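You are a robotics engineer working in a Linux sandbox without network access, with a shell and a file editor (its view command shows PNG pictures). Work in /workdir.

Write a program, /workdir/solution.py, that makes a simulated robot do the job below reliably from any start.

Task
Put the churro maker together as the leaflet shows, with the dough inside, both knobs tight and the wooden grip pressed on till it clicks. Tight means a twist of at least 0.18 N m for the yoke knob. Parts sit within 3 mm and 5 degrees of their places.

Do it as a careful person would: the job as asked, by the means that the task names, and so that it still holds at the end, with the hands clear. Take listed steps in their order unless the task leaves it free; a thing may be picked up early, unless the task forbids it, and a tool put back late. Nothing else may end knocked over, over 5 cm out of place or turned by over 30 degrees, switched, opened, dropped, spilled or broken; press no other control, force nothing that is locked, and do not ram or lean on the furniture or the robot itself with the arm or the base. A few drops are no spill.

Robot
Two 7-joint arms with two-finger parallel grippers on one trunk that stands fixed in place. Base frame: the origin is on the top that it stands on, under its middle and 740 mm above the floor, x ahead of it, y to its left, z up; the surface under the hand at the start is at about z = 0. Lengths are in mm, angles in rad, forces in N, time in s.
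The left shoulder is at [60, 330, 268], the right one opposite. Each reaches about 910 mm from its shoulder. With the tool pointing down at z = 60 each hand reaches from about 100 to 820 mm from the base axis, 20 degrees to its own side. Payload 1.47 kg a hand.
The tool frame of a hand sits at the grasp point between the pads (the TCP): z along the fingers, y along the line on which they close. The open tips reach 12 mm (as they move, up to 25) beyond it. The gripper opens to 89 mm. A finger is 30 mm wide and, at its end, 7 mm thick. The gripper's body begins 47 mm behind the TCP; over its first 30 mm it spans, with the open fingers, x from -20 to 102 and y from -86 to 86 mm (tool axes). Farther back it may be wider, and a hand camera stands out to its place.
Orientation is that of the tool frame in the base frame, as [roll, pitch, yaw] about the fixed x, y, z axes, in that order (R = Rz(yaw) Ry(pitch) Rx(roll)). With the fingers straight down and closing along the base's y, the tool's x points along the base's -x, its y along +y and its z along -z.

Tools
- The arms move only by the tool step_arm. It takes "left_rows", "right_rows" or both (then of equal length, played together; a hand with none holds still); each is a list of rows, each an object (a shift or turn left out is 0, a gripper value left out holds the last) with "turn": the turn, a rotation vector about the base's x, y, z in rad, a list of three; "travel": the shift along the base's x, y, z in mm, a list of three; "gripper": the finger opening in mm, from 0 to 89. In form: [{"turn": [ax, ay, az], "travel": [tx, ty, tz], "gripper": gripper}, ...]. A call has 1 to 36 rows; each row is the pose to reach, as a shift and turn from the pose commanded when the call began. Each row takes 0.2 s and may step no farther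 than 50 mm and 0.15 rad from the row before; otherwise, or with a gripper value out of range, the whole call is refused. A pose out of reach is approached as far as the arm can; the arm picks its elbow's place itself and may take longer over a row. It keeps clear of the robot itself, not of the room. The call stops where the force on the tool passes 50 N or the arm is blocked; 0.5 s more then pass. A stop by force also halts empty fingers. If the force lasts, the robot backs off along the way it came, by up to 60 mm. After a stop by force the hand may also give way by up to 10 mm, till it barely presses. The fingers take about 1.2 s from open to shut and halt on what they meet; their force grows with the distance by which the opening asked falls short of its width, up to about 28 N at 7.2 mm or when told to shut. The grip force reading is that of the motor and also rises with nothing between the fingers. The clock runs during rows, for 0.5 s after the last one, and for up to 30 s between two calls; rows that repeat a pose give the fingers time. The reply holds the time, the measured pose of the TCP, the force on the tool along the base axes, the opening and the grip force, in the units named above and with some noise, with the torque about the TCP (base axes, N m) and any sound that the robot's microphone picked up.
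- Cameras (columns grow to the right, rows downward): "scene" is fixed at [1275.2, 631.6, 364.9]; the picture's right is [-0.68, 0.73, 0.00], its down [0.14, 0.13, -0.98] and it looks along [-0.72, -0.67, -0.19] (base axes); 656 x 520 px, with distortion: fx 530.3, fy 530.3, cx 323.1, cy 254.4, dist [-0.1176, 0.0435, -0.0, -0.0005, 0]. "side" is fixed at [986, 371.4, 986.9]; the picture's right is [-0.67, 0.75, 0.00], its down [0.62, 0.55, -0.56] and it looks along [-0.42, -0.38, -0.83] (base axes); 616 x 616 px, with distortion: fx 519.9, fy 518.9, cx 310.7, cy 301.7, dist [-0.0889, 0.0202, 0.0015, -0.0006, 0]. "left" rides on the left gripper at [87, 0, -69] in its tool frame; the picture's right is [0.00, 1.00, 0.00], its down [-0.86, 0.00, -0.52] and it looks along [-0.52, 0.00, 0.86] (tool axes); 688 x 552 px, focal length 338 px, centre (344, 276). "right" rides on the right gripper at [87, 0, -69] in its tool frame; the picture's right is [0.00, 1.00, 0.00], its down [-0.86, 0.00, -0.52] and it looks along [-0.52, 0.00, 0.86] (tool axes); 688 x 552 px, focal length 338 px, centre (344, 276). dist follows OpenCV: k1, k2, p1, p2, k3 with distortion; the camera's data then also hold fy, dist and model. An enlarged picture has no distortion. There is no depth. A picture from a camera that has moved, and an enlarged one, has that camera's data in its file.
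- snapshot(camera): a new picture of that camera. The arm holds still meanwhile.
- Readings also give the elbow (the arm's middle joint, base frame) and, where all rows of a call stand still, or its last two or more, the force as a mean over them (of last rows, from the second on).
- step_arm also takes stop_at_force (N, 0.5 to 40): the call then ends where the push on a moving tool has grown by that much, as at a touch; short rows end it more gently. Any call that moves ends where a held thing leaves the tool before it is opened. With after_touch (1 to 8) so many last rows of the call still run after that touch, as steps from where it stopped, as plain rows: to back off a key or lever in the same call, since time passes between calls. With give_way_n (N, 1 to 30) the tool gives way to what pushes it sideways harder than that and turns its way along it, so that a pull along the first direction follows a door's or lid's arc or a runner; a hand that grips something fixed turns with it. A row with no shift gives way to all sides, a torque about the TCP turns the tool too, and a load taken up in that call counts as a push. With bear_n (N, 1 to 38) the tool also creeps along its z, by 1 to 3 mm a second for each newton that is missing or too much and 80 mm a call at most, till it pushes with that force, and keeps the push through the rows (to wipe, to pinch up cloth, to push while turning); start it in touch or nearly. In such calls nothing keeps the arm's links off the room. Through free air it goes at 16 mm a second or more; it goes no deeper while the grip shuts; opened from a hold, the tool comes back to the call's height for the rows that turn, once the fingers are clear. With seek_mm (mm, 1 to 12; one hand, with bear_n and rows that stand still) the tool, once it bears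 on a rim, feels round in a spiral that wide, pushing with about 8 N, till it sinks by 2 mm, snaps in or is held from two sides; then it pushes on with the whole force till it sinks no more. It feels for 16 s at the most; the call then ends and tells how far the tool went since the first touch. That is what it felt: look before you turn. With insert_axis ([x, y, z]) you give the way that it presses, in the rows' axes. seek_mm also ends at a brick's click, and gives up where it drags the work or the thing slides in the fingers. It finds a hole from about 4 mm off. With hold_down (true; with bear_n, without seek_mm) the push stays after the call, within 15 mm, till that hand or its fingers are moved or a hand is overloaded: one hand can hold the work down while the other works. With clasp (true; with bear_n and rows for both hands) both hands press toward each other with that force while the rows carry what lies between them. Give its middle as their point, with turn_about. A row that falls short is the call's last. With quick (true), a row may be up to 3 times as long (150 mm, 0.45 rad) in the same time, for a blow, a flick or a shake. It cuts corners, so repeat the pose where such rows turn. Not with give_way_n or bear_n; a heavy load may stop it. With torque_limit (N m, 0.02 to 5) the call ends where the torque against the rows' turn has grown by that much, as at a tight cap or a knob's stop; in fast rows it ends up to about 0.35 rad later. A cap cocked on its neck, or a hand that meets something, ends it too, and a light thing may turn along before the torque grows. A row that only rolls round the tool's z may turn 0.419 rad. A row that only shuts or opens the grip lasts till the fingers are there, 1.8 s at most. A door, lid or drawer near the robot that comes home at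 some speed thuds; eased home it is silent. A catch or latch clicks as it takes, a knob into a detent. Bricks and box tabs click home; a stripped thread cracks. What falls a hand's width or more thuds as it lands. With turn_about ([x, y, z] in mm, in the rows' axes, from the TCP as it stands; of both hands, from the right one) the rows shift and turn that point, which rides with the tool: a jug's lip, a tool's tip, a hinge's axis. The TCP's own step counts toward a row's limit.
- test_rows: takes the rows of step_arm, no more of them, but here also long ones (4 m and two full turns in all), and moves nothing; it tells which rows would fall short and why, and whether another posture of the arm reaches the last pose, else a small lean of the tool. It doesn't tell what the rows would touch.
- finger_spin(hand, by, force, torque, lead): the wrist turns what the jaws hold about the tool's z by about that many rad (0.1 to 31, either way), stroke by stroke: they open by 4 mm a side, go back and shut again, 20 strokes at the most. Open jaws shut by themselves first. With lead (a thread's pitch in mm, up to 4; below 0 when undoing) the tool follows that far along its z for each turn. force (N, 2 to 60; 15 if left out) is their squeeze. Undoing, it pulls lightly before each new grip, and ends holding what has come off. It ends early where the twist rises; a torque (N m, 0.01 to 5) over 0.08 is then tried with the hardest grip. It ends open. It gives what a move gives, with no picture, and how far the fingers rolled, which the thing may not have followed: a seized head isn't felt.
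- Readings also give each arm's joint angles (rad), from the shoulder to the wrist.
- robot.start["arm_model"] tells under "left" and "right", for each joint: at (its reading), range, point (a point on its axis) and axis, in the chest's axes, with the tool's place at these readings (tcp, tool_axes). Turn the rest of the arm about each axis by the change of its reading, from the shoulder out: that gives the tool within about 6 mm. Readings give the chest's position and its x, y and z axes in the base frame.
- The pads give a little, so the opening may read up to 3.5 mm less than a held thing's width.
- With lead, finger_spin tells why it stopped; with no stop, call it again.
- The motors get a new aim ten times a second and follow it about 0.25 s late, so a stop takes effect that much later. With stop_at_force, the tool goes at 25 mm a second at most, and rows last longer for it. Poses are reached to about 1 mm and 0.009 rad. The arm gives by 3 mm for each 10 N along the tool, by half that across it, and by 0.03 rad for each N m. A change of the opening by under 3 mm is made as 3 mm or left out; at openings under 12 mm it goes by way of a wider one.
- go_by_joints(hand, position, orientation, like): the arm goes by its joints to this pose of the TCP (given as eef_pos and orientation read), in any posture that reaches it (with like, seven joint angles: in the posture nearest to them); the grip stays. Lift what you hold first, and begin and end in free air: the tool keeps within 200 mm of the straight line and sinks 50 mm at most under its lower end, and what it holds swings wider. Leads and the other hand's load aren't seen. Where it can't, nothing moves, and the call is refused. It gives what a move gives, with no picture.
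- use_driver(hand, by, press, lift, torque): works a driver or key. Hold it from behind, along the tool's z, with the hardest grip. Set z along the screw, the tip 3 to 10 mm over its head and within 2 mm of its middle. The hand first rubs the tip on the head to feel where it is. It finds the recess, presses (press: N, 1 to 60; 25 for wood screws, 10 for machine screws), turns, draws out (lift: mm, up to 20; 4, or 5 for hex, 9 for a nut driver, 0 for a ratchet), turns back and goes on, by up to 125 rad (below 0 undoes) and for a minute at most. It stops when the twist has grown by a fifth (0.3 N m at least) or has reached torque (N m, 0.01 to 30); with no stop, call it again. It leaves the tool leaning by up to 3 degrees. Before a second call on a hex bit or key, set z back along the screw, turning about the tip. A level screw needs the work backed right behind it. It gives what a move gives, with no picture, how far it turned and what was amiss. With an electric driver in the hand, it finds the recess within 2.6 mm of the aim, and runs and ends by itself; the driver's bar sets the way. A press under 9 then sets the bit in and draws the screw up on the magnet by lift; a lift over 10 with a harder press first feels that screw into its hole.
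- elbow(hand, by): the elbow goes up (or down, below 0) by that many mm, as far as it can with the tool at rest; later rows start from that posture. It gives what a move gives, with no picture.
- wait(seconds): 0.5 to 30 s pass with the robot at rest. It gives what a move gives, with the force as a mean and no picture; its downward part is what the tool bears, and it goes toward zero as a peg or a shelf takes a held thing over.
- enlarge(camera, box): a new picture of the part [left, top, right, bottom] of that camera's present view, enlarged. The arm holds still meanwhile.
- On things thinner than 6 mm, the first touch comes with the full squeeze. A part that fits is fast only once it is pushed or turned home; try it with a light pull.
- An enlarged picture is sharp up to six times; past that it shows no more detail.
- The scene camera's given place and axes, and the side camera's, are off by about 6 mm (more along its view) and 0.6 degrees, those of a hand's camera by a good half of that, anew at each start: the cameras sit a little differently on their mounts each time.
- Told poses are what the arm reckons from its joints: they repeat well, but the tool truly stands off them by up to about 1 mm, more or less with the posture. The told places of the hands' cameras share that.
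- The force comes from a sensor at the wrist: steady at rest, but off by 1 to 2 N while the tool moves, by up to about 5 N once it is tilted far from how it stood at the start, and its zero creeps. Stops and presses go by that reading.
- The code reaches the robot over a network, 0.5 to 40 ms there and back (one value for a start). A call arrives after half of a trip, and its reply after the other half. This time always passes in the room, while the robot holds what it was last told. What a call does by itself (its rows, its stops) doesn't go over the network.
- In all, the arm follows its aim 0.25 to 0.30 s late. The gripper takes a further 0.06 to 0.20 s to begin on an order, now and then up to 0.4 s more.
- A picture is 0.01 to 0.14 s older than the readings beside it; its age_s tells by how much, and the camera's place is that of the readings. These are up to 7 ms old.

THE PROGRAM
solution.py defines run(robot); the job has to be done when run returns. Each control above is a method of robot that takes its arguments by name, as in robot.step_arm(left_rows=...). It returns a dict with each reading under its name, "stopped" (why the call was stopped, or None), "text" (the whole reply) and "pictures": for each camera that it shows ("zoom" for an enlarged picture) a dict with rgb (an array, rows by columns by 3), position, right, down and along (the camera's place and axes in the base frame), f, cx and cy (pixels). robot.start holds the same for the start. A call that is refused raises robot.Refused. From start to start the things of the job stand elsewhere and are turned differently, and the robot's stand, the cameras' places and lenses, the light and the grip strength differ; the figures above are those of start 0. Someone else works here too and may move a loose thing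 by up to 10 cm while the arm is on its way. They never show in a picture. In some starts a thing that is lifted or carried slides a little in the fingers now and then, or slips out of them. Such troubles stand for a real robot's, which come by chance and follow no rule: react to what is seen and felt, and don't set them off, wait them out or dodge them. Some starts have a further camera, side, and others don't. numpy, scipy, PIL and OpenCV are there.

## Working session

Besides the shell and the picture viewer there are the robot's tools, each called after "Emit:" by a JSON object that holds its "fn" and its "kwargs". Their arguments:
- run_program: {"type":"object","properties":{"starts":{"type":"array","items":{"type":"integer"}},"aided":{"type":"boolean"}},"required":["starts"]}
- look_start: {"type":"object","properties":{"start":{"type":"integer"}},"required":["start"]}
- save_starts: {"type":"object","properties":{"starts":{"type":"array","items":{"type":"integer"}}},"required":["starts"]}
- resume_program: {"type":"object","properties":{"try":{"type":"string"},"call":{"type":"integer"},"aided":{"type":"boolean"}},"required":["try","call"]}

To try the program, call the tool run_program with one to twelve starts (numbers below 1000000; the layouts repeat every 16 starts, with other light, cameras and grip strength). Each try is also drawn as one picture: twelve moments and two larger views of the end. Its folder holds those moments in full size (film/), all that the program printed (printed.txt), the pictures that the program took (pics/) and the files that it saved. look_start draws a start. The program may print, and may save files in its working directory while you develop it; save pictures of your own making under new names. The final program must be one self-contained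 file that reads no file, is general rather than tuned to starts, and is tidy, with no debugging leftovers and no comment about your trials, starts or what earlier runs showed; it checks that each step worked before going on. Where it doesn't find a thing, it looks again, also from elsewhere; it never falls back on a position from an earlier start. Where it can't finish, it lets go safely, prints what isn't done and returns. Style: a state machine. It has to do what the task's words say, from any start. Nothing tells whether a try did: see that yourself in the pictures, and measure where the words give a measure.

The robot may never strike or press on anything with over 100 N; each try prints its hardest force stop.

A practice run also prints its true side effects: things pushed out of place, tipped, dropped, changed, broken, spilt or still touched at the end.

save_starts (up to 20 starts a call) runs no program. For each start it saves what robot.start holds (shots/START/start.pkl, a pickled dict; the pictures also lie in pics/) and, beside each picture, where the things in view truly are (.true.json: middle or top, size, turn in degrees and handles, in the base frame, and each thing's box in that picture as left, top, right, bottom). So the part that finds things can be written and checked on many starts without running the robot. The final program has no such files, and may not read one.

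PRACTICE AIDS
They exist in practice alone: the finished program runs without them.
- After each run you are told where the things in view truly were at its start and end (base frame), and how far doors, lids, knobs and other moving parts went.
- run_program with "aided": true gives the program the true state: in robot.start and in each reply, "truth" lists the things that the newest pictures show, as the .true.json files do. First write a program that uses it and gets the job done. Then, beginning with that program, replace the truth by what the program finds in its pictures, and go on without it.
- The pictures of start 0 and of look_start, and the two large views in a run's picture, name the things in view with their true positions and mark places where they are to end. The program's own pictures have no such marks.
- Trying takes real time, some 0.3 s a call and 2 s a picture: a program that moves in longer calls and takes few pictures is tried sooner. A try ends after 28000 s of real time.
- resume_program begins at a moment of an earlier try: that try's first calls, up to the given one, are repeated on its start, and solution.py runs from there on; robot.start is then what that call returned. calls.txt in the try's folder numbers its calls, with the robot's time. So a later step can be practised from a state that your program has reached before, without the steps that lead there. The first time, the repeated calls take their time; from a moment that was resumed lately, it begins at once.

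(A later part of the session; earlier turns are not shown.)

```bash
cd /workdir/dev; cat p5_plan.py
```

```text
# ---------------------------------------------------------------- planning

SIDES = {"left": -1.0, "right": 1.0}
OTHER = {"left": "right", "right": "left"}
ARM_SPAN = 630.0
STEEPEST_TOOL = np.radians(62)
DEPTHS = (18, 12, 8, 5, 3)      # how far the finger tips may reach past a part's waist
ROD_OPENING, ROD_RUN_UP = 28, 130.0
DOWNWARD = np.diag([1.0, -1.0, -1.0])
SPINS = np.array([pose(axes=turn(UP * angle)) for angle in np.arange(36) * np.pi / 18])


@dataclass(eq=False)
class Part:
    kind: Kind
    stud: float = 0.0               # where along the frame it goes
    at: np.ndarray = None           # its pose, while that is known
    last_seen: np.ndarray = None
    ruled_out: list = field(default_factory=list)   # places where a close look did not find it
    laid_at: list = field(default_factory=list)     # places that it was brought to, to be taken anew
    seat: np.ndarray = None         # the pose that it is to end in, once its turn has come
    is_astray: bool = False         # it has slipped from the fingers and not been seen since
    fast: bool = False              # screwed tight or clicked on
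    done: bool = False
    attempts: int = 0
    misses: int = 0                 # grasps in a row that came to nothing
    mishandlings: int = 0           # setbacks while it was held
    doubts: dict = field(default_factory=lambda: dict.fromkeys(SIDES, 0.0))     # a cost for each hand that failed it

    @property
    def thing(self):
        return self.kind.shape, self.at

    @property
    def middle(self):
        return apply(self.at, self.kind.shape.middle)

    def accept(self, score, at):
        """Takes a sighting for true if it is good enough; else the part counts as lost."""
        self.at = at if score > FOUND else None
        if self.at is not None:
            self.last_seen, self.is_astray = self.middle, False
        return self.at is not None

    @property
    def is_on_edge(self):
        return not self.kind.is_round and tilt_of(self.at) > 1.0

    def seat_in(self, frame):
        return frame @ pose([self.stud, 0, self.kind.seat])

    @property
    def is_on_seat(self):
        """Whether it is lined up with its place, all the way down or not."""
        off = self.at[:3, 3] - self.seat[:3, 3]
        return np.hypot(*off[:2]) < 6 and -8 < off[2] < self.kind.lead + 6 and tilt_of(self.at) < 0.25

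    @property
    def is_home(self):
        off = self.at[:3, 3] - self.seat[:3, 3]
        return (np.hypot(*off[:2]) < (5 if self.kind is DOUGH_KIND else 3) and abs(off[2]) < 4
                and tilt_of(self.at) < np.radians(5) and (self.fast or self.kind not in (KNOB_KIND, GRIP_KIND)))


@dataclass(eq=False)
class Scene:
    """What is known to stand where."""
    parts: list
    fixtures: list = field(default_factory=ROBOT.copy)
    board: np.ndarray = None
    frame: np.ndarray = None
    is_surveyed: bool = False

    def things(self, without=None):
        return self.fixtures + [part.thing for part in self.parts if part.at is not None and part is not without]

    def obstacles(self):
        """The things, and the room above the frame while a part that went astray may lie there."""
        astray = any(part.is_astray for part in self.parts)
        return self.things() + ([(ABOVE_FRAME, self.frame)] if astray else [])

    def floors(self):
        return [] if self.board is None else [(BOARD, self.board)]

    def ground(self, points):
        """The height of the table, the board or the frame's base under the points."""
        height = flat(points)
        for block, at in ((BOARD.blocks[0], self.board), (FRAME.blocks[0], self.frame)):
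            local = apply(inverse(at), points)
            height = np.where((np.abs(local[..., :2]) < block.half[:2]).all(-1), at[2, 3] + 2 * block.half[2], height)
        return height


def clearance(points, poses, things, table=True, enough=30.0):
    """For each pose, how near the points, carried along with it, come to the things and the table."""
    world = np.asarray(points, float) @ np.swapaxes(poses[:, :3, :3], 1, 2) + poses[:, None, :3, 3]
    gaps = np.minimum(world[..., 2], enough) if table else np.full(world.shape[:2], enough)
    x, y, z = np.moveaxis(world, -1, 0).copy()
    for shape, at in things:
        corners = apply(at, shape.corners)
        low, high = corners.min(0) - enough, corners.max(0) + enough
        near = (x > low[0]) & (x < high[0]) & (y > low[1]) & (y < high[1]) & (z < high[2])
        if near.any():
            gaps[near] = np.minimum(gaps[near], shape.distance(apply(inverse(at), world[near])))
    return gaps.min(1)


def bearing(hand, tools):
    """The directions from the shoulder to the tools."""
    return np.arctan2(tools[..., 1, 3] - SHOULDERS[hand][1], tools[..., 0, 3] - SHOULDERS[hand][0])


def wrist_roll(hand, tools):
    """How far the wrist is rolled from the middle of its range."""
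    yaw = np.arctan2(tools[..., 1, 0] + tools[..., 0, 1], tools[..., 0, 0] - tools[..., 1, 1])
    return wrap(yaw - bearing(hand, tools) - 0.2 * SIDES[hand])


def wrist_of(hand, tools):
    """Where the flange and the wrist stand for each pose of the tool."""
    ahead = tools[:, :3, 2]
    flange = tools[:, :3, 3] - 247 * ahead
    inward = SHOULDERS[hand] - flange
    return flange, flange + 76 * unit(inward - ahead * np.sum(inward * ahead, 1, keepdims=True))


def room_to_other_arm(hand, tools):
    """How far each pose keeps the hand from the other arm's base and shoulder, and the way to more room."""
    probes = np.array([[0, 0, 0], [0, 0, -247], CAMERA_PLACE])
    away = (probes @ np.swapaxes(tools[:, :3, :3], 1, 2) + tools[:, None, :3, 3])[..., :2] - (60, 275 * SIDES[hand])
    return (np.linalg.norm(away, axis=2) - (140, 140, 105)).min(1), unit(away[:, 0])


def strain(hand, tools, things, steepest=STEEPEST_TOOL):
    """What it costs the arm to hold the tool at each pose; infinite where it cannot."""
    ahead, (flange, wrist) = tools[:, :3, 2], wrist_of(hand, tools)
    stretch = np.linalg.norm(wrist - SHOULDERS[hand], axis=1)
    folded = np.sum(unit(SHOULDERS[hand] - flange) * ahead, 1)
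    tilt, roll = np.arccos(np.clip(-ahead[:, 2], -1, 1)), np.abs(wrist_roll(hand, tools))
    cost = 20 * tilt + 3 * roll + 0.3 * np.maximum(stretch - 590, 0) + 0.1 * np.maximum(330 - stretch, 0)
    cost += 60 * np.maximum(folded - 0.55, 0) + 0.08 * np.maximum(SIDES[hand] * flange[:, 1], 0)
    room = room_to_other_arm(hand, tools)[0]
    cost += 0.3 * np.maximum(40 - room, 0)
    able = (stretch < ARM_SPAN) & (stretch > 200) & (tilt < steepest) & (roll < 2.55) & (folded < 0.9) & (room > 0)
    forearm = wrist[:, None] + unit(SHOULDERS[hand] - wrist)[:, None] * np.arange(0, 241, 40.0)[:, None]
    for shape, at in things[len(ROBOT):]:
        if shape.height > 60:
            able &= shape.distance(apply(inverse(at), forearm)).min(1) > 60
    return np.where(able, cost, np.inf)


def swept(tools, way, length):
    """The tools, and poses behind each of them along the way, one set after another."""
    poses = np.tile(tools, (int(length / 15) + 2, 1, 1, 1))
    poses[..., :3, 3] += np.linspace(0, length, len(poses))[:, None, None] * way
    return poses.reshape(-1, 4, 4)


def ranked(costs, extra_cost, count=2000):
    """Indices in the order of their whole cost; the extra cost is worked out for the cheapest ones only."""
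    order = [index for index in np.argsort(costs)[:count] if np.isfinite(costs[index])]
    waiting = []
    for index in order + [None]:
        while waiting and (index is None or waiting[0][0] <= costs[index]):
            yield heapq.heappop(waiting)
        if index is not None:
            total = costs[index] + extra_cost(index)
            if np.isfinite(total):
                heapq.heappush(waiting, (total, index))


def crowding(gap):
    """What it costs to come so near to something."""
    return np.where(gap > 2, 45 / np.clip(gap, 2, 15) - 3, np.inf) * 2


@dataclass(eq=False)
class Hold:
    """A way to hold a part."""
    cost: float
    at: np.ndarray      # the part's pose in the tool's frame
    rest: float = None  # for a makeshift hold, the tilt that the part is set down with to be taken anew


@lru_cache(maxsize=None)
def holds_of(kind):
    """A part is held along its axis, else in a way that serves to set it down better.

    For a bar that is off its middle. For a round part it is aslant, to stand it up, or across, to lay it elsewhere.
    """
    reach = finger_reach(kind.width)
    holds = [Hold(6.0 * rank, pose([0, 0, reach + tip], DOWNWARD)) for rank, tip in enumerate(kind.tips)]
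    if not kind.is_round:
        asides = (-18, 18, -36, 36, -54, 54)
        return holds + [Hold(70 + abs(aside) / 2, shifted(holds[0].at, [aside, 0, 0]), 0.0) for aside in asides]
    fingers = gripper_shape(kind.width).corners
    for cost, rest, slants in ((70, 0.0, (14, 24, 34, 40, 45, 50, 57)),
                               (200, np.radians(kind.lying), (70, 90, 110, 124, 135, 144, 152, 160))):
        asides = (-10, 0, 10) if rest else range(-10, 11, 2)
        for slant, side, aside, depth, waist in product(np.radians(slants), (1, -1), asides, DEPTHS, kind.waists):
            axes = turn([0, side * slant, 0]) @ DOWNWARD
            hold = pose([aside, 0, reach - depth] - waist * axes[:, 2], axes)
            tool = lying_at(kind.shape, turn([0, -side * rest, 0]), np.zeros(3)) @ inverse(hold)
            lowest = (fingers @ tool[2, :3]).min() + tool[2, 3]
            if lowest > (-8 if rest else 1.5) and -tool[2, 2] > np.cos(STEEPEST_TOOL):
                extra = 15 * abs(slant - rest) + 0.6 * abs(aside) + 60 / depth + 15 * kind.waists.index(waist)
                holds.append(Hold(cost + extra, hold, -side * rest))
    return holds


@dataclass(eq=False)
class Grasp:
    cost: float
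    tool: np.ndarray
    hold: Hold
    opening: int
    run_up: float

    @property
    def before(self):
        return self.tool @ pose(-self.run_up * UP)


def run_up(kind, hold):
    """How far the tool has to draw back from a hold till the fingers are well clear of the part."""
    return finger_reach(kind.width) - apply(hold, kind.shape.corners)[:, 2].min() + 15


def grasps(hand, part, scene):
    """The ways for a hand to take a part, best first."""
    kind, things = part.kind, scene.things(without=part)
    at = pose(part.at[:3, 3], turn(lean_to(part.at[:3, 2]))) if kind.is_round else part.at
    level = pose(axes=turn(UP * heading(at[:3, 2])))
    spins = (level @ SPINS) if kind.is_round else SPINS[::18]
    holds = holds_of(kind)
    tools = np.vstack([at @ spins @ inverse(hold.at) for hold in holds])
    which = np.repeat(np.arange(len(holds)), len(spins))
    costs = np.array([hold.cost for hold in holds])[which] + 25 * np.abs(tools[:, 2, 1])
    costs[np.abs(tools[:, 2, 1]) > 0.45] = np.inf
    befores = tools @ np.array([pose(-run_up(kind, hold.at) * UP) for hold in holds])[which]
    costs += np.maximum(strain(hand, tools, things), strain(hand, befores, things))
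    openings = [min(89, kind.width + 2 * gap) for gap in ((8, 4) if kind.width > 20 else (13, 6))]
    able = np.isfinite(costs)
    for shape in map(gripper_shape, (kind.width, openings[-1])):
        if able.any():
            able[able] = clearance(shape.corners[:160], tools[able], things + scene.floors(), enough=3.0) > 1.2
    costs = np.concatenate([np.where(able, costs, np.inf) + 8 * rank for rank in range(len(openings))])

    def extra_cost(index):
        tool, opening = tools[index % len(tools)], openings[index // len(tools)]
        way, fingers = swept(tool[None], -tool[:3, 2], run_up(kind, inverse(tool) @ at)), gripper_shape(opening).skin
        shut = gripper_shape(kind.width).skin
        if min(clearance(fingers, way, scene.floors() + [part.thing], enough=3.0).min(),
               clearance(shut, tool[None], scene.floors(), enough=3.0)[0]) < 1.2:
            return np.inf
        return float(crowding(clearance(fingers, way, things, table=False, enough=15.0).min()))

    for total, index in ranked(costs, extra_cost):
        hold = holds[which[index % len(tools)]]
        yield Grasp(total, tools[index % len(tools)], hold, openings[index // len(tools)], run_up(kind, hold.at))


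def placings(hand, goal, hold, kind, things, rise):
    """Tool poses that bring a held part down to the goal from a height, turned any way it may be; best first."""
    tools = np.array([turned_upright(goal, spin) for spin in (SPINS if kind.is_round else SPINS[::18])]) @ inverse(hold)
    costs = np.maximum(strain(hand, tools, things), strain(hand, swept(tools, UP, rise)[-len(tools):], things))
    fingers = gripper_shape(kind.width + RELEASE).skin

    def extra_cost(index):
        return float(crowding(clearance(fingers, swept(tools[index][None], UP, rise), things, False, 15.0).min() + 1))

    return (tools[index] for _, index in ranked(costs, extra_cost))


def rod_holds(hand, rod, things):
    """Level tool poses that take the plunger's rod from a side of the frame, with their costs; best first."""
    tools = []
    for side, swing in product((1, -1), (0, 0.15, -0.15, 0.3, -0.3)):
        ahead = turn(UP * swing) @ rod[:3, 1] * side
        tools.append(pose(rod[:3, 3] - 10 * ahead, tool_axes(heading(ahead), np.pi / 2 * np.cross(ahead, UP))))
    tools, fingers = np.array(tools), gripper_shape(ROD_OPENING).skin
    costs = np.maximum(*(strain(hand, tools @ pose(-back * UP), things, np.pi) for back in (0, ROD_RUN_UP)))
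    costs += 30 * np.sum(unit(SHOULDERS[hand] - rod[:3, 3]) * tools[:, :3, 2], 1)

    def extra_cost(index):
        way = swept(tools[index][None], -tools[index][:3, 2], ROD_RUN_UP)
        elbow_room = clearance([[0, 0, -200], [0, 0, -300]], way, things, False, 200.0).min()
        return float(crowding(clearance(fingers, way, things, enough=15.0).min())) + 0.5 * (200 - elbow_room)

    return ((total, tools[index]) for total, index in ranked(costs, extra_cost))


def gripped(kind, hold):
    """A hold once the fingers have centred and squared the part between them."""
    axis, across = unit(hold[:3, 2] * [1, 0, 1]), np.array([0.0, -1.0, 0.0])
    waist = apply(hold, kind.waists[0] * UP) * [1, 0, 1]
    return pose(waist - kind.waists[0] * axis, np.column_stack([np.cross(across, axis), across, axis]))


def turned_upright(at, spin):
    return pose(at[:3, 3], spin[:3, :3] @ at[:3, :3])


def placed_like(goal, hold, tool, is_round=True):
    """The pose nearest to the tool's that brings the part held to the goal."""
    now = tool @ hold
    if is_round:
        axis = np.cross(now[:3, 2], goal[:3, 2])
        axes = turn(unit(axis) * np.arctan2(np.linalg.norm(axis), now[:3, 2] @ goal[:3, 2])) @ now[:3, :3]
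    else:
        axes = goal[:3, :3] @ turn(UP * np.pi * (now[:3, 0] @ goal[:3, 0] < 0))
    return pose(goal[:3, 3], axes) @ inverse(hold)


def free_spots(hand, part, near, scene):
    """Places on the board with room to set a part down and take it again, best first."""
    local = np.array(list(product(np.arange(-350, 351, 20.0), np.arange(-115, 116, 23.0), [BOARD.height])))
    spots = np.array([pose(place) for place in apply(scene.board, local)])
    room = clearance([[0, 0, 10], [0, 0, 50], [0, 0, 100]], spots, scene.things(without=part), False, 130.0)
    span = np.linalg.norm(spots[:, :2, 3] - SHOULDERS[hand][:2], axis=1)
    costs = 0.1 * np.linalg.norm(spots[:, :3, 3] - near, axis=1) - 0.6 * room + 0.3 * np.maximum(span - 600, 0)
    for place, berth in [(shoulder, 380) for shoulder in SHOULDERS.values()] + [(old, 100) for old in part.laid_at]:
        costs += 0.3 * np.maximum(berth - np.linalg.norm((spots[:, :3, 3] - place)[:, :2], axis=1), 0)
    good = (room > part.kind.shape.radius + 5) & (span > 280) & (span < 680)
    return spots[good][np.argsort(costs[good])][:40]


def settled(kind, at, spot):
    """The pose that a part comes to lie in when it is let go on its side."""
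    tilt = np.radians(max(tilt for tilt in kind.tilts if tilt <= kind.lying))
    return lying_at(kind.shape, turn(UP * heading(at[:3, 2])) @ turn([0, tilt, 0]), spot)


def stagings(hand, part, hold, rest, near, scene):
    """Tool poses that set a held part down at this tilt so that it can be taken in a better way; best first."""
    kind = part.kind
    axes = placed_like(pose(axes=turn([0, rest, 0]) if kind.is_round else np.eye(3)), hold, pose(axes=DOWNWARD),
                       kind.is_round) @ hold
    for spot in free_spots(hand, part, near, scene):
        goal = lying_at(kind.shape, axes[:3, :3], spot[:3, 3])
        for tool in islice(placings(hand, goal, hold, kind, scene.things(), 30), 0, 30, 3 if rest else 30):
            laid = Part(kind, at=settled(kind, tool @ hold, spot[:3, 3]) if rest else tool @ hold)
            nexts = (next(grasps(other, laid, scene), None) for other in (hand, *SIDES))
            if any(grasp and grasp.cost < (150 if rest else 40) for grasp in nexts):
                yield tool
                break


def ways_out(part, scene):
    """Level shifts that bring a part to where it can be taken; short ones, square to it and onto the board first."""
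    shape, rest = part.kind.shape, replace(scene, parts=[other for other in scene.parts if other is not part])
    ways = np.vstack([circle(length, 0, 16) for length in (40, 80, 120)])
    costs = np.linalg.norm(ways, axis=1) + 150 * np.abs(np.prod(unit(ways)[:, :2], axis=1))
    costs += 200 * np.abs(unit(ways)[:, 0]) * part.is_on_edge
    along = turn(UP * heading(part.at[:3, 2 if shape.is_round else 0]))
    ways, axes = ways @ along.T, part.at[:3, :3] if shape.is_round else along
    costs += 2 * np.maximum(np.abs(apply(inverse(scene.board), part.middle + ways)[:, :2]) - (330, 100), 0).sum(1)
    for old in part.laid_at:
        costs += 3 * np.maximum(60 - np.linalg.norm((part.middle + ways - old)[:, :2], axis=1), 0)
    for way in ways[np.argsort(costs)]:
        poses = swept(shifted(part.at, 3 * UP)[None], unit(way), np.linalg.norm(way))
        gaps = clearance(shape.skin, poses, rest.things() + rest.floors())
        spot = (part.middle + way) * [1, 1, 0]
        moved = Part(part.kind, at=lying_at(shape, axes, spot + scene.ground(spot) * UP))
        if gaps.min() > min(gaps[0], 1.0) - 1 and any(next(grasps(hand, moved, rest), None) for hand in SIDES):
            yield way


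def pushes(hand, part, way, scene):
    """Tool paths on which the shut fingers come down behind a part and push it that way; best first."""
    things, fingers = scene.things(without=part), gripper_shape(0)
    leans = [np.zeros(3), *circle(0.3, 0, 8), *circle(0.6, 0, 8), *circle(0.9, 0, 8)]
    tools = np.array([pose(axes=tool_axes(heading(way) + yaw, lean))
                      for lean, yaw in product(leans, np.arange(4) * np.pi / 2)])
    tools[:, :3, 3] = part.middle - finger_reach(0) * tools[:, :3, 2]
    height = part.middle[2] + (7 if part.is_on_edge else -2)    # a bar on its edge is to tip over
    tools[:, 2, 3] = height - (tools[:, 2, :3] @ fingers.corners[fingers.corners[:, 2] > 20].T).min(1)
    touching = np.ones(len(tools), bool)
    while touching.any():
        tools[touching, :3, 3] -= 3 * unit(way)
        touching[touching] = clearance(fingers.skin, tools[touching], [part.thing], False, 5.0) < 3
    paths = [[tool @ pose(-70 * UP), tool, shifted(tool, way + 3 * unit(way))] for tool in tools]

    def extra_cost(index):
        poses = np.array(paced(paths[index], 10.0))
        if min(clearance(fingers.skin, poses, scene.floors(), enough=3.0).min(),
               clearance(fingers.skin, poses[:7], [part.thing], enough=3.0).min()) < 1.2:
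            return np.inf
        return strain(hand, poses, things).max() + crowding(clearance(fingers.skin, poses, things, False, 15.0).min())

    return (paths[index] for _, index in ranked(strain(hand, tools, things), extra_cost))


def viewpoints(hand, point, now, scene, without=None):
    """Poses from which the hand's camera sees the point well, best first."""
    outward = unit((point - SHOULDERS[hand]) * [1, 1, 0])
    tools, costs = [], []
    leans = [(0, 0), *product((0.25, 0.5, 0.75, 0.95), (0,)), *product((0.3, 0.6), (-1.2, 1.2))]
    for distance, (lean, aside), yaw in product((150, 200, 260), leans, np.arange(18) * np.pi / 9):
        axes = tool_axes(heading(outward) + yaw, lean * np.cross(turn(UP * aside) @ outward, UP))
        tools.append(pose(point - distance * axes[:, 2], axes))
        costs.append(0.08 * distance + 8 * abs(aside))
    tools, things = np.array(tools), scene.obstacles()
    costs = costs + strain(hand, tools, things) + 2 * np.abs(wrist_roll(hand, tools) - wrist_roll(hand, now))

    def extra_cost(index):
        if clearance(gripper_shape(89).skin, tools[index][None], things + scene.floors())[0] < 22:
            return np.inf
        sight = between(point, apply(tools[index], CAMERA_PLACE), 8.0)[3:]
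        return 2 * (20 - clearance(sight, pose()[None], scene.things(without), False, 20.0)[0])

    return (tools[index] for _, index in ranked(costs, extra_cost))


def route(hand, start, goal, points, things):
    """Poses from start to goal that swing about the shoulder and rise over whatever is in the way."""
    ends = np.array([start, goal])
    radius = np.linalg.norm(ends[:, :2, 3] - SHOULDERS[hand][:2], axis=1)
    angle, leans = bearing(hand, ends), np.array([yaw_and_lean(end)[1] for end in ends])
    yaw = angle + wrist_roll(hand, ends) + 0.2 * SIDES[hand]
    length = np.linalg.norm(goal[:3, 3] - start[:3, 3]) + 100 * (np.ptp(yaw) + 2 * np.linalg.norm(leans[1] - leans[0]))
    poses = []
    for share in np.linspace(0, 1, int(length / 25) + 2):
        mix = np.array([1 - share, share])
        place = SHOULDERS[hand] * [1, 1, 0] + mix @ radius * turn(UP * (mix @ angle))[:, 0] + UP * (mix @ ends[:, 2, 3])
        poses.append(pose(place, tool_axes(mix @ yaw, mix @ leans)))
    poses = np.array(poses)
    room, away = room_to_other_arm(hand, poses[1:-1])
    poses[1:-1, :2, 3] += away * np.maximum(25 - room, 0)[:, None]
    heights, low = poses[:, 2, 3].copy(), np.arange(1, len(poses) - 1)
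    for _ in range(20):
        low = low[clearance(points, poses[low], things) < 25] if len(low) else low
        poses[low, 2, 3] += 15
    raised = np.where(poses[:, 2, 3] > heights, poses[:, 2, 3], 0)
    raised = np.maximum.reduce([raised, np.append(raised[1:], 0), np.append(0, raised[:-1])])
    raised = np.minimum(np.maximum.accumulate(raised), np.maximum.accumulate(raised[::-1])[::-1])
    poses[:, 2, 3] = np.maximum(heights, raised)
    inward = SHOULDERS[hand] - wrist_of(hand, poses)[1]
    poses[:, :2, 3] += unit(inward[:, :2]) * np.maximum(np.linalg.norm(inward, axis=1) - ARM_SPAN, 0)[:, None]
    return [start, *poses, goal]
```

```bash
cd /workdir/dev; cat p6_arm.py p7_cell.py
```

```text
# ---------------------------------------------------------------- the arm

class Setback(Exception):
    """A step did not go as it should."""


def paced(path, stride):
    """Rows' poses along a path, each a stride at most from the last, starting and ending gently."""
    spans = [max(np.linalg.norm(b[:3, 3] - a[:3, 3]) / stride, np.linalg.norm(turn_between(b, a)) / 0.14, 1e-9)
             for a, b in zip(path, path[1:])]
    run = np.concatenate([[0], np.cumsum(spans)])
    steps = np.ones(int(np.ceil(run[-1])))
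    if stride > 10:
        steps = np.concatenate([[0.35, 0.7], steps[2:], [0.65, 0.35, 0.1]])
    poses = []
    for mark in np.cumsum(steps) * run[-1] / steps.sum():
        index = min(np.searchsorted(run, mark) - 1, len(spans) - 1)
        a, b, share = path[index], path[index + 1], (mark - run[index]) / spans[index]
        poses.append(pose(a[:3, 3] + share * (b[:3, 3] - a[:3, 3]), turn(share * turn_between(b, a)) @ a[:3, :3]))
    return poses


class Arm:
    """One arm with its gripper and camera."""

    def __init__(self, robot, hand):
        self.robot, self.hand, self.lens = robot, hand, Lens()
        self.frame = None       # the frame's pose as this arm reckons it
        self.load = self.hold = None    # the part in the hand, and its pose in the tool's frame
        self.bumps = []         # where the tool has run into something on its way
        self.aim = None
        self.read(robot.start)

    def read(self, reply):
        """Takes in a reply. The aim follows the pose commanded, and the readings without their scatter."""
        axes = Rotation.from_euler("xyz", reply[self.hand + "_orientation"]).as_matrix()
        self.tool = pose(reply[self.hand + "_eef_pos"], axes)
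        self.opening, self.squeeze = reply[self.hand + "_width"], reply[self.hand + "_finger_force"]
        self.force, self.joints = np.array(reply[self.hand + "_ft_force"]), np.array(reply[self.hand + "_joint angles"])
        self.reply = reply
        if self.aim is None or reply["stopped"] or not self.is_at(self.aim, 2.0, 0.02):
            self.aim = self.tool
        else:
            drift = np.concatenate([self.tool[:3, 3] - self.aim[:3, 3], turn_between(self.tool, self.aim)])
            self.aim = nudged(self.aim, 0.5 * drift, self.aim[:3, 3])
        return reply["stopped"]

    def is_at(self, goal, shift=4.0, angle=0.04):
        return (np.linalg.norm(self.tool[:3, 3] - goal[:3, 3]) < shift
                and np.linalg.norm(turn_between(self.tool, goal)) < angle)

    def rows(self, poses, start, **fingers):
        return {self.hand + "_rows": [dict(travel=(at[:3, 3] - start[:3, 3]).tolist(),
                                           turn=turn_between(at, start).tolist(), **fingers) for at in poses]}

    def play(self, poses, opening=None, **options):
        """Runs through the poses, a row each; gives the reason if it was stopped."""
        fingers = {} if opening is None else {"gripper": float(opening)}
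        while poses:
            count = next((index for index, at in enumerate(poses[:36])
                          if np.linalg.norm(turn_between(at, self.aim)) > 2.9), min(36, len(poses)))
            reply = self.robot.step_arm(**self.rows(poses[:count], self.aim, **fingers), **options)
            self.aim, poses = poses[count - 1], poses[count:]
            if poses and not reply["stopped"]:
                aim = self.aim
                self.read(reply)
                self.aim = aim
            elif self.read(reply):
                return reply["stopped"]
        return None

    def follow(self, path, stride=45.0, opening=None):
        """Goes along a path through free air."""
        poses = paced([self.aim, *path], stride)
        stopped = self.play(poses + poses[-1:], opening)
        if not stopped and not self.is_at(path[-1]) and self.is_at(path[-1], 15.0, 0.15):
            stopped = self.play(paced([self.aim, path[-1]], 5.0))
        if stopped and ("force" in stopped or "blocked" in stopped):
            self.bumps.append(self.tool)
        if stopped or not self.is_at(path[-1]):
            raise Setback(stopped or "the arm fell short of its goal")

    def feel(self, path, stride, force):
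        """Goes slowly along a path; gives the reason if a touch or the like ended it."""
        return self.play(paced([self.aim, *path], stride), stop_at_force=force)

    def can_follow(self, path):
        poses = path[::len(path) // 30 + 1] + path[-3:]
        return "short" not in self.robot.test_rows(**self.rows(poses, self.aim))["text"]

    def set_fingers(self, opening):
        self.play([self.aim] * 2, opening)

    def settle_fingers(self):
        """Waits for the fingers to stand still, since they may hunt on something soft; tells whether they do."""
        for _ in range(4):
            opening, squeeze = self.opening, self.squeeze
            self.rest(0.5)
            if abs(self.opening - opening) < 0.25 and abs(self.squeeze - squeeze) < 1.5:
                return True
        return False

    def back_off(self, length):
        """Draws the tool back along its fingers, as far as the arm can."""
        poses = paced([self.aim, self.aim @ pose(-length * UP)], 15.0)
        self.play(poses + poses[-1:])

    def go_by_joints(self, goal, like):
        angles = Rotation.from_matrix(goal[:3, :3]).as_euler("xyz")
        self.read(self.robot.go_by_joints(
            hand=self.hand, position=goal[:3, 3].tolist(), orientation=angles.tolist(), like=list(like)))

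    def heard(self, *sounds):
        return any(line.startswith("heard") and sound in line
                   for line in self.reply["text"].splitlines() for sound in sounds)

    @property
    def load_corners(self):
        return apply(self.tool @ self.hold, self.load.kind.shape.corners)

    def rest(self, seconds):
        self.read(self.robot.wait(seconds=seconds))

    def view(self, picture):
        return View(picture, self.lens, self.tool, self.opening)

    def snapshot(self):
        return self.view(self.robot.snapshot(camera=self.hand)["pictures"][self.hand])

    def close_up(self, points, margin):
        """An enlarged picture of the points and a margin in mm about them."""
        local = apply(inverse(self.tool @ pose(CAMERA_PLACE, CAMERA_AXES) @ self.lens.offset), points)
        scale = WIDE_FOCAL / np.maximum(local[:, 2:], 30)
        pixels = WIDE_SIZE / 2 + local[:, :2] * scale
        low, high = (pixels - margin * scale).min(0), (pixels + margin * scale).max(0)
        half = WIDE_SIZE / 2 * np.clip(np.max((high - low) / WIDE_SIZE), 1 / 4, 0.8)
        middle = np.clip((low + high) / 2, half, WIDE_SIZE - half)
        frame = [int(edge) for edge in (*(middle - half), *(middle + half))]
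        return self.view(self.robot.enlarge(camera=self.hand, box=frame)["pictures"]["zoom"])


# ---------------------------------------------------------------- moving about and looking

# Rounds of tool poses (x, y, yaw, lean) from which the right hand's camera overlooks the table.
OVERVIEWS = [[pose([x, y, 320], tool_axes(yaw, [0, -lean, 0])) for x, y, yaw, lean in spots] for spots in (
    ((330, -40, 0, 0.1), (540, -40, 0, 0.15), (690, -40, 0, 0.5)),
    ((640, -60, 1.9, 0.3), (420, -130, 1.7, 0), (240, -130, 1.5, 0)),
    ((260, 60, -0.7, 0), (420, 40, -1.4, 0), (620, -20, -1.4, 0.3)))]
# Loose things may have been moved, so the hands travel above the tallest of them everywhere.
LOOSE_LAYER = Shape([box("grey", (-200, 1100), (-700, 700), (0, 100))]), pose()
PARKED = (-0.2, -0.8, -0.4, 2.3, -0.3, 1.6, 0.4)    # the joint angles of an arm that is out of the way
ROD_HOLD = 175.0    # the height in the frame at which the plunger's rod has room for the fingers
# How a part may have moved in the fingers, in the tool's axes: only along them, or every way that the pads allow.
ALONG_FINGERS = np.array([1e-3, 0.5, 4, 1e-5, 1e-5, 0.01])
BETWEEN_PADS = np.array([4, 0.5, 4, 1e-5, 0.1, 0.01])


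class Workcell:
    """The two arms, of which one works at a time, and what they know of the scene."""

    def __init__(self, robot, parts):
        self.arms = {hand: Arm(robot, hand) for hand in SIDES}
        self.arm = self.arms["left"]
        self.scene = Scene(parts)

    @contextmanager
    def other_hand(self):
        """Lets the other arm work for a while, with this one staying as it is."""
        self.arm = self.arms[OTHER[self.arm.hand]]
        try:
            self.arm.rest(0.5)
            yield self.arm
        finally:
            self.arm = self.arms[OTHER[self.arm.hand]]

    def hand_points(self):
        """Points all over the gripper and its load, in the tool's frame."""
        arm = self.arm
        load = [apply(arm.hold, arm.load.kind.shape.skin)] if arm.load else []
        return np.vstack([gripper_shape(round(arm.opening)).skin, *load])

    def way_to(self, goal):
        return route(self.arm.hand, self.arm.aim, goal, self.hand_points(), self.scene.obstacles() + [LOOSE_LAYER])

    def is_clear(self, way):
        """Whether a way keeps off the fixtures, as far as its ends allow, and off where the tool once met something."""
        poses = np.array([way[0], *paced(way, 20.0)])
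        gaps = clearance(self.hand_points(), poses, self.scene.fixtures, False, 10.0)
        bumps = (np.linalg.norm(poses[5:, :3, 3] - bump[:3, 3], axis=1).min() for bump in self.arm.bumps)
        return gaps.min() > min(gaps[0], gaps[-1], 8.0) - 1.5 and min(bumps, default=np.inf) > 25

    def can_reach(self, goal, *further):
        way = self.way_to(goal)
        return self.is_clear(way) and self.arm.can_follow([*way, *further])

    def travel(self, goal, opening=None):
        self.arm.follow(self.way_to(goal), 30.0 if self.arm.load else 45.0, opening)

    def park(self):
        """Takes the hand out of the way, and by the joints into its usual posture if it has strayed from that."""
        arm, outward = self.arm, -SIDES[self.arm.hand] * 0.85
        goal = pose(SHOULDERS[arm.hand] + turn(UP * outward) @ [270, 0, 62], tool_axes(outward))
        try:
            self.travel(goal)
        except Setback:
            self.rise()
        if not arm.is_at(goal) or np.abs(arm.joints - PARKED).max() > 1.0:
            arm.go_by_joints(goal, PARKED)

    def rise(self):
        """Gets the hand high enough to go by the joints: straight up, else toward its shoulder too."""
        arm = self.arm
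        for inward in (0, 80, 160):
            place = arm.aim[:2, 3] + inward * unit(SHOULDERS[arm.hand][:2] - arm.aim[:2, 3])
            way = paced([arm.aim, pose([*place, 340], arm.aim[:3, :3] if inward == 0 else tool_axes(
                yaw_and_lean(arm.aim)[0]))], 15.0)
            if self.is_clear([arm.aim, *way]):
                arm.play(way + way[-1:])
            if arm.tool[2, 3] > 290:
                return
        raise Setback("the arm cannot get clear")

    def use(self, hand):
        """Changes over to a hand."""
        if hand != self.arm.hand:
            self.park()
            self.arm = self.arms[hand]
            self.arm.rest(0.5)

    def turns_above_frame(self, height):
        """Holds the hand above the frame, turned three ways one after another."""
        frame, hand = self.scene.frame, self.arm.hand
        for yaw in np.copysign(2.0, wrist_roll(hand, self.arm.aim)) * np.array([1, 0, -1]):
            self.travel(pose(frame[:3, 3] + height * UP, tool_axes(bearing(hand, frame) + yaw)), 89)
            yield yaw

    def calibrate(self):
        """Lets the hand at work get to know its camera, and the frame's place as it reckons it."""
        frame, arm = self.scene.frame, self.arm
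        views = [arm.close_up(apply(frame, [[0, 0, 73]]), 125) for _ in self.turns_above_frame(258)]
        if arm.lens.wood is None:
            views[1].learn_wood()
        found, share = calibrate(views, frame)
        if share < 0.4:
            raise Setback("the frame does not show as it should")
        arm.frame = found

    def overview(self, tools):
        self.use("right")
        views = []
        for tool in tools:
            self.travel(tool, 89)
            views.append(self.arm.snapshot())
        return views

    def survey(self):
        """Finds the frame, what else stands fixed, and the parts that show from above."""
        scene, views = self.scene, []
        for tools in OVERVIEWS:
            views += self.overview(tools)
            views[1].learn_wood()
            scene.frame = find_frame(views)
            if scene.frame is not None:
                break
        else:
            raise Setback("the frame is not to be seen")
        self.calibrate()
        scene.frame = self.arm.frame
        scene.board = find_board(views, scene.frame)
        leaflet = find_leaflet(views)
        scene.fixtures = [*ROBOT, (FRAME, scene.frame)] + ([] if leaflet is None else [(LEAFLET, leaflet)])
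        rings = search(RING, None, (0,), views, scene.ground, scene.fixtures, TABLE[scene.ground(TABLE) > 0])
        scene.fixtures += [(RING, at) for score, at in rings[:1] if score > FOUND]
        for part in sorted(scene.parts, key=lambda part: (part.kind.colour is None, -part.kind.shape.radius)):
            self.find(part, views, TABLE, part.kind.tilts if part.kind.colour and part.kind.is_round else (0,))
            if part.kind is YOKE_KIND and part.at is not None and part.at[2, 3] > scene.ground(part.middle) + 6:
                scene.fixtures.append((SUPPORTS, part.at))
        self.use("left")
        self.calibrate()
        scene.is_surveyed = True

    def sighting(self, part, views, tiles, tilts=None):
        """The likeliest pose of a part over the tiles, with its agreement."""
        kind, scene, others = part.kind, self.scene, self.scene.things(without=part)
        if kind is YOKE_KIND and not tiles[:, 2].any():
            tiles = np.vstack([tiles, tiles - UP * SUPPORTS.corners[:, 2].min()])
        found = search(kind.shape, kind.colour, tilts or kind.tilts, views, scene.ground, others, tiles)
        if part.at is not None:
            found.append(fit_askew(kind.shape, part.at, views, others))
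        if part.seat is not None and np.linalg.norm((tiles - part.seat[:3, 3])[:, :2], axis=1).min() < TILE:
            score, at = search_seat(kind.shape, part.seat, kind.lead, views, others)
            found += [(score, at)] if score > SEEN_ON_SEAT else []
        found = [(score, at) for score, at in found
                 if all(np.linalg.norm(apply(at, kind.shape.middle) - place) > 15 for place in part.ruled_out)]
        return max(found, key=lambda item: item[0], default=(0.0, None))

    def find(self, part, views, tiles, tilts=None):
        """Looks for a part over the tiles; tells whether it is there."""
        return part.accept(*self.sighting(part, views, tiles, tilts))

    def look_at(self, point, part=None, elsewhere=False):
        """Takes the camera to where it sees the point; if asked, well away from where it is now."""
        def sight(tool):
            return unit(point - apply(tool, CAMERA_PLACE))

        tools = (tool for tool in viewpoints(self.arm.hand, point, self.arm.aim, self.scene, part)
                 if not elsewhere or sight(tool) @ sight(self.arm.aim) < np.cos(0.5))
        tool = next(filter(self.can_reach, islice(tools, 12)), None)
        if tool is not None:
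            self.travel(tool, 89)
        return tool is not None

    def hunt(self, part):
        """Looks for a part about the place where it was last, then on the frame, then over the whole table."""
        def looks():
            if part.last_seen is not None:
                spot = part.last_seen * [1, 1, 0] + 90 * UP
                views = [self.arm.snapshot() for again in (False, True) if self.look_at(spot, elsewhere=again)]
                yield views, tiles_near(spot, 250), None
                if np.linalg.norm((spot - self.scene.frame[:3, 3])[:2]) < 150:
                    views = [self.arm.snapshot() for _ in self.turns_above_frame(290)]
                    yield views, apply(self.scene.frame, PERCHES) - BOARD.height * UP, ANY_TILT
            for tools in OVERVIEWS:
                yield self.overview(tools), TABLE, None

        best = (0.0, None)
        for look in looks():
            best = max(best, self.sighting(part, *look), key=lambda item: item[0])
            if best[0] > SURE:
                break
        if not part.accept(*best):
            part.ruled_out.clear()
            raise Setback(f"the {part.kind.name} is not to be seen")

    def pinpoint(self, part):
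        """Looks closely at a part from two sides; tells whether it lies where it was thought to."""
        middle, corners, views = part.middle, apply(part.at, part.kind.shape.corners), []
        for again in (False, True):
            if self.look_at(middle, part, again):
                views += [self.arm.snapshot(), self.arm.close_up(corners, 15)]
        if not views:
            part.doubts[self.arm.hand] += 150
            return False
        if not self.find(part, views, middle[None] * [1, 1, 0]):
            part.ruled_out.append(middle)
            self.find(part, views[-2:], tiles_near(middle, 150))
            return False
        self.check_neighbours(part, views[::2])
        return True

    def check_neighbours(self, part, views):
        """Brings the places of the loose parts about this one up to date."""
        for other in self.scene.parts:
            if other is part or other.done:
                continue
            if other.at is not None:
                hiders = self.scene.things(without=other)
                seeing = [view for view in views if in_sight(view, other.middle[None], [view.fingers, *hiders])[0]]
                if (np.linalg.norm(other.middle - part.middle) > 220 or not seeing
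                        or agreement(*other.thing, seeing, hiders) > 0.25):
                    continue
            known = other.at
            if not self.find(other, views, tiles_near(part.middle if known is None else other.middle, 130)):
                other.at = None if known is None or overlap(other.kind.shape, known, [part.thing]) else known

    def rod_holds(self, hand):
        """The ways for a hand to hold the plunger's rod, between the yoke and the grip's place."""
        things = self.scene.fixtures + [part.thing for part in self.scene.parts if part.done and part.kind is KNOB_KIND]
        return rod_holds(hand, self.scene.frame @ pose(ROD_HOLD * UP), things)

    def best_hand(self, part):
        """The hand that takes a part most easily, with a liking for the one at work."""
        def cost(hand):
            grasp = next(grasps(hand, part, self.scene), None)
            span = np.linalg.norm(part.middle - SHOULDERS[hand])
            helping = next(self.rod_holds(OTHER[hand]), [300])[0] if part.kind is GRIP_KIND else 0
            taking = grasp.cost if grasp else 1000 + span / 10
            return taking + helping + part.doubts[hand] + 15 * (hand != self.arm.hand)

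        return min(SIDES, key=cost)

    def measure_hold(self, view):
        """Finds how the load sits in the fingers; tells whether it shows there."""
        kind = self.arm.load.kind
        shape = squeezed(DOUGH, view.opening / kind.width) if kind is DOUGH_KIND else kind.shape
        found = []
        for sag in (0, 4, 8, 12, 16, 20, -4, -8):
            for freedom, doubt in ((ALONG_FINGERS, 0.0), (BETWEEN_PADS, 0.3 if kind is DOUGH_KIND else 0.03)):
                at, _ = fit(shape, shifted(view.tool @ self.arm.hold, -sag * UP), [view], freedom,
                            (4, 3, 2, 1.2, 0.8, 0.5), axes=view.tool[:3, :3])
                found.append((agreement(shape, at, [view], trust=EXPECTED) - doubt, at))
            score, at = max(found, key=lambda item: item[0])
            if score > 0.65:
                break
        if score > 0.35:
            self.arm.hold = inverse(view.tool) @ at
        return score > 0.35
```

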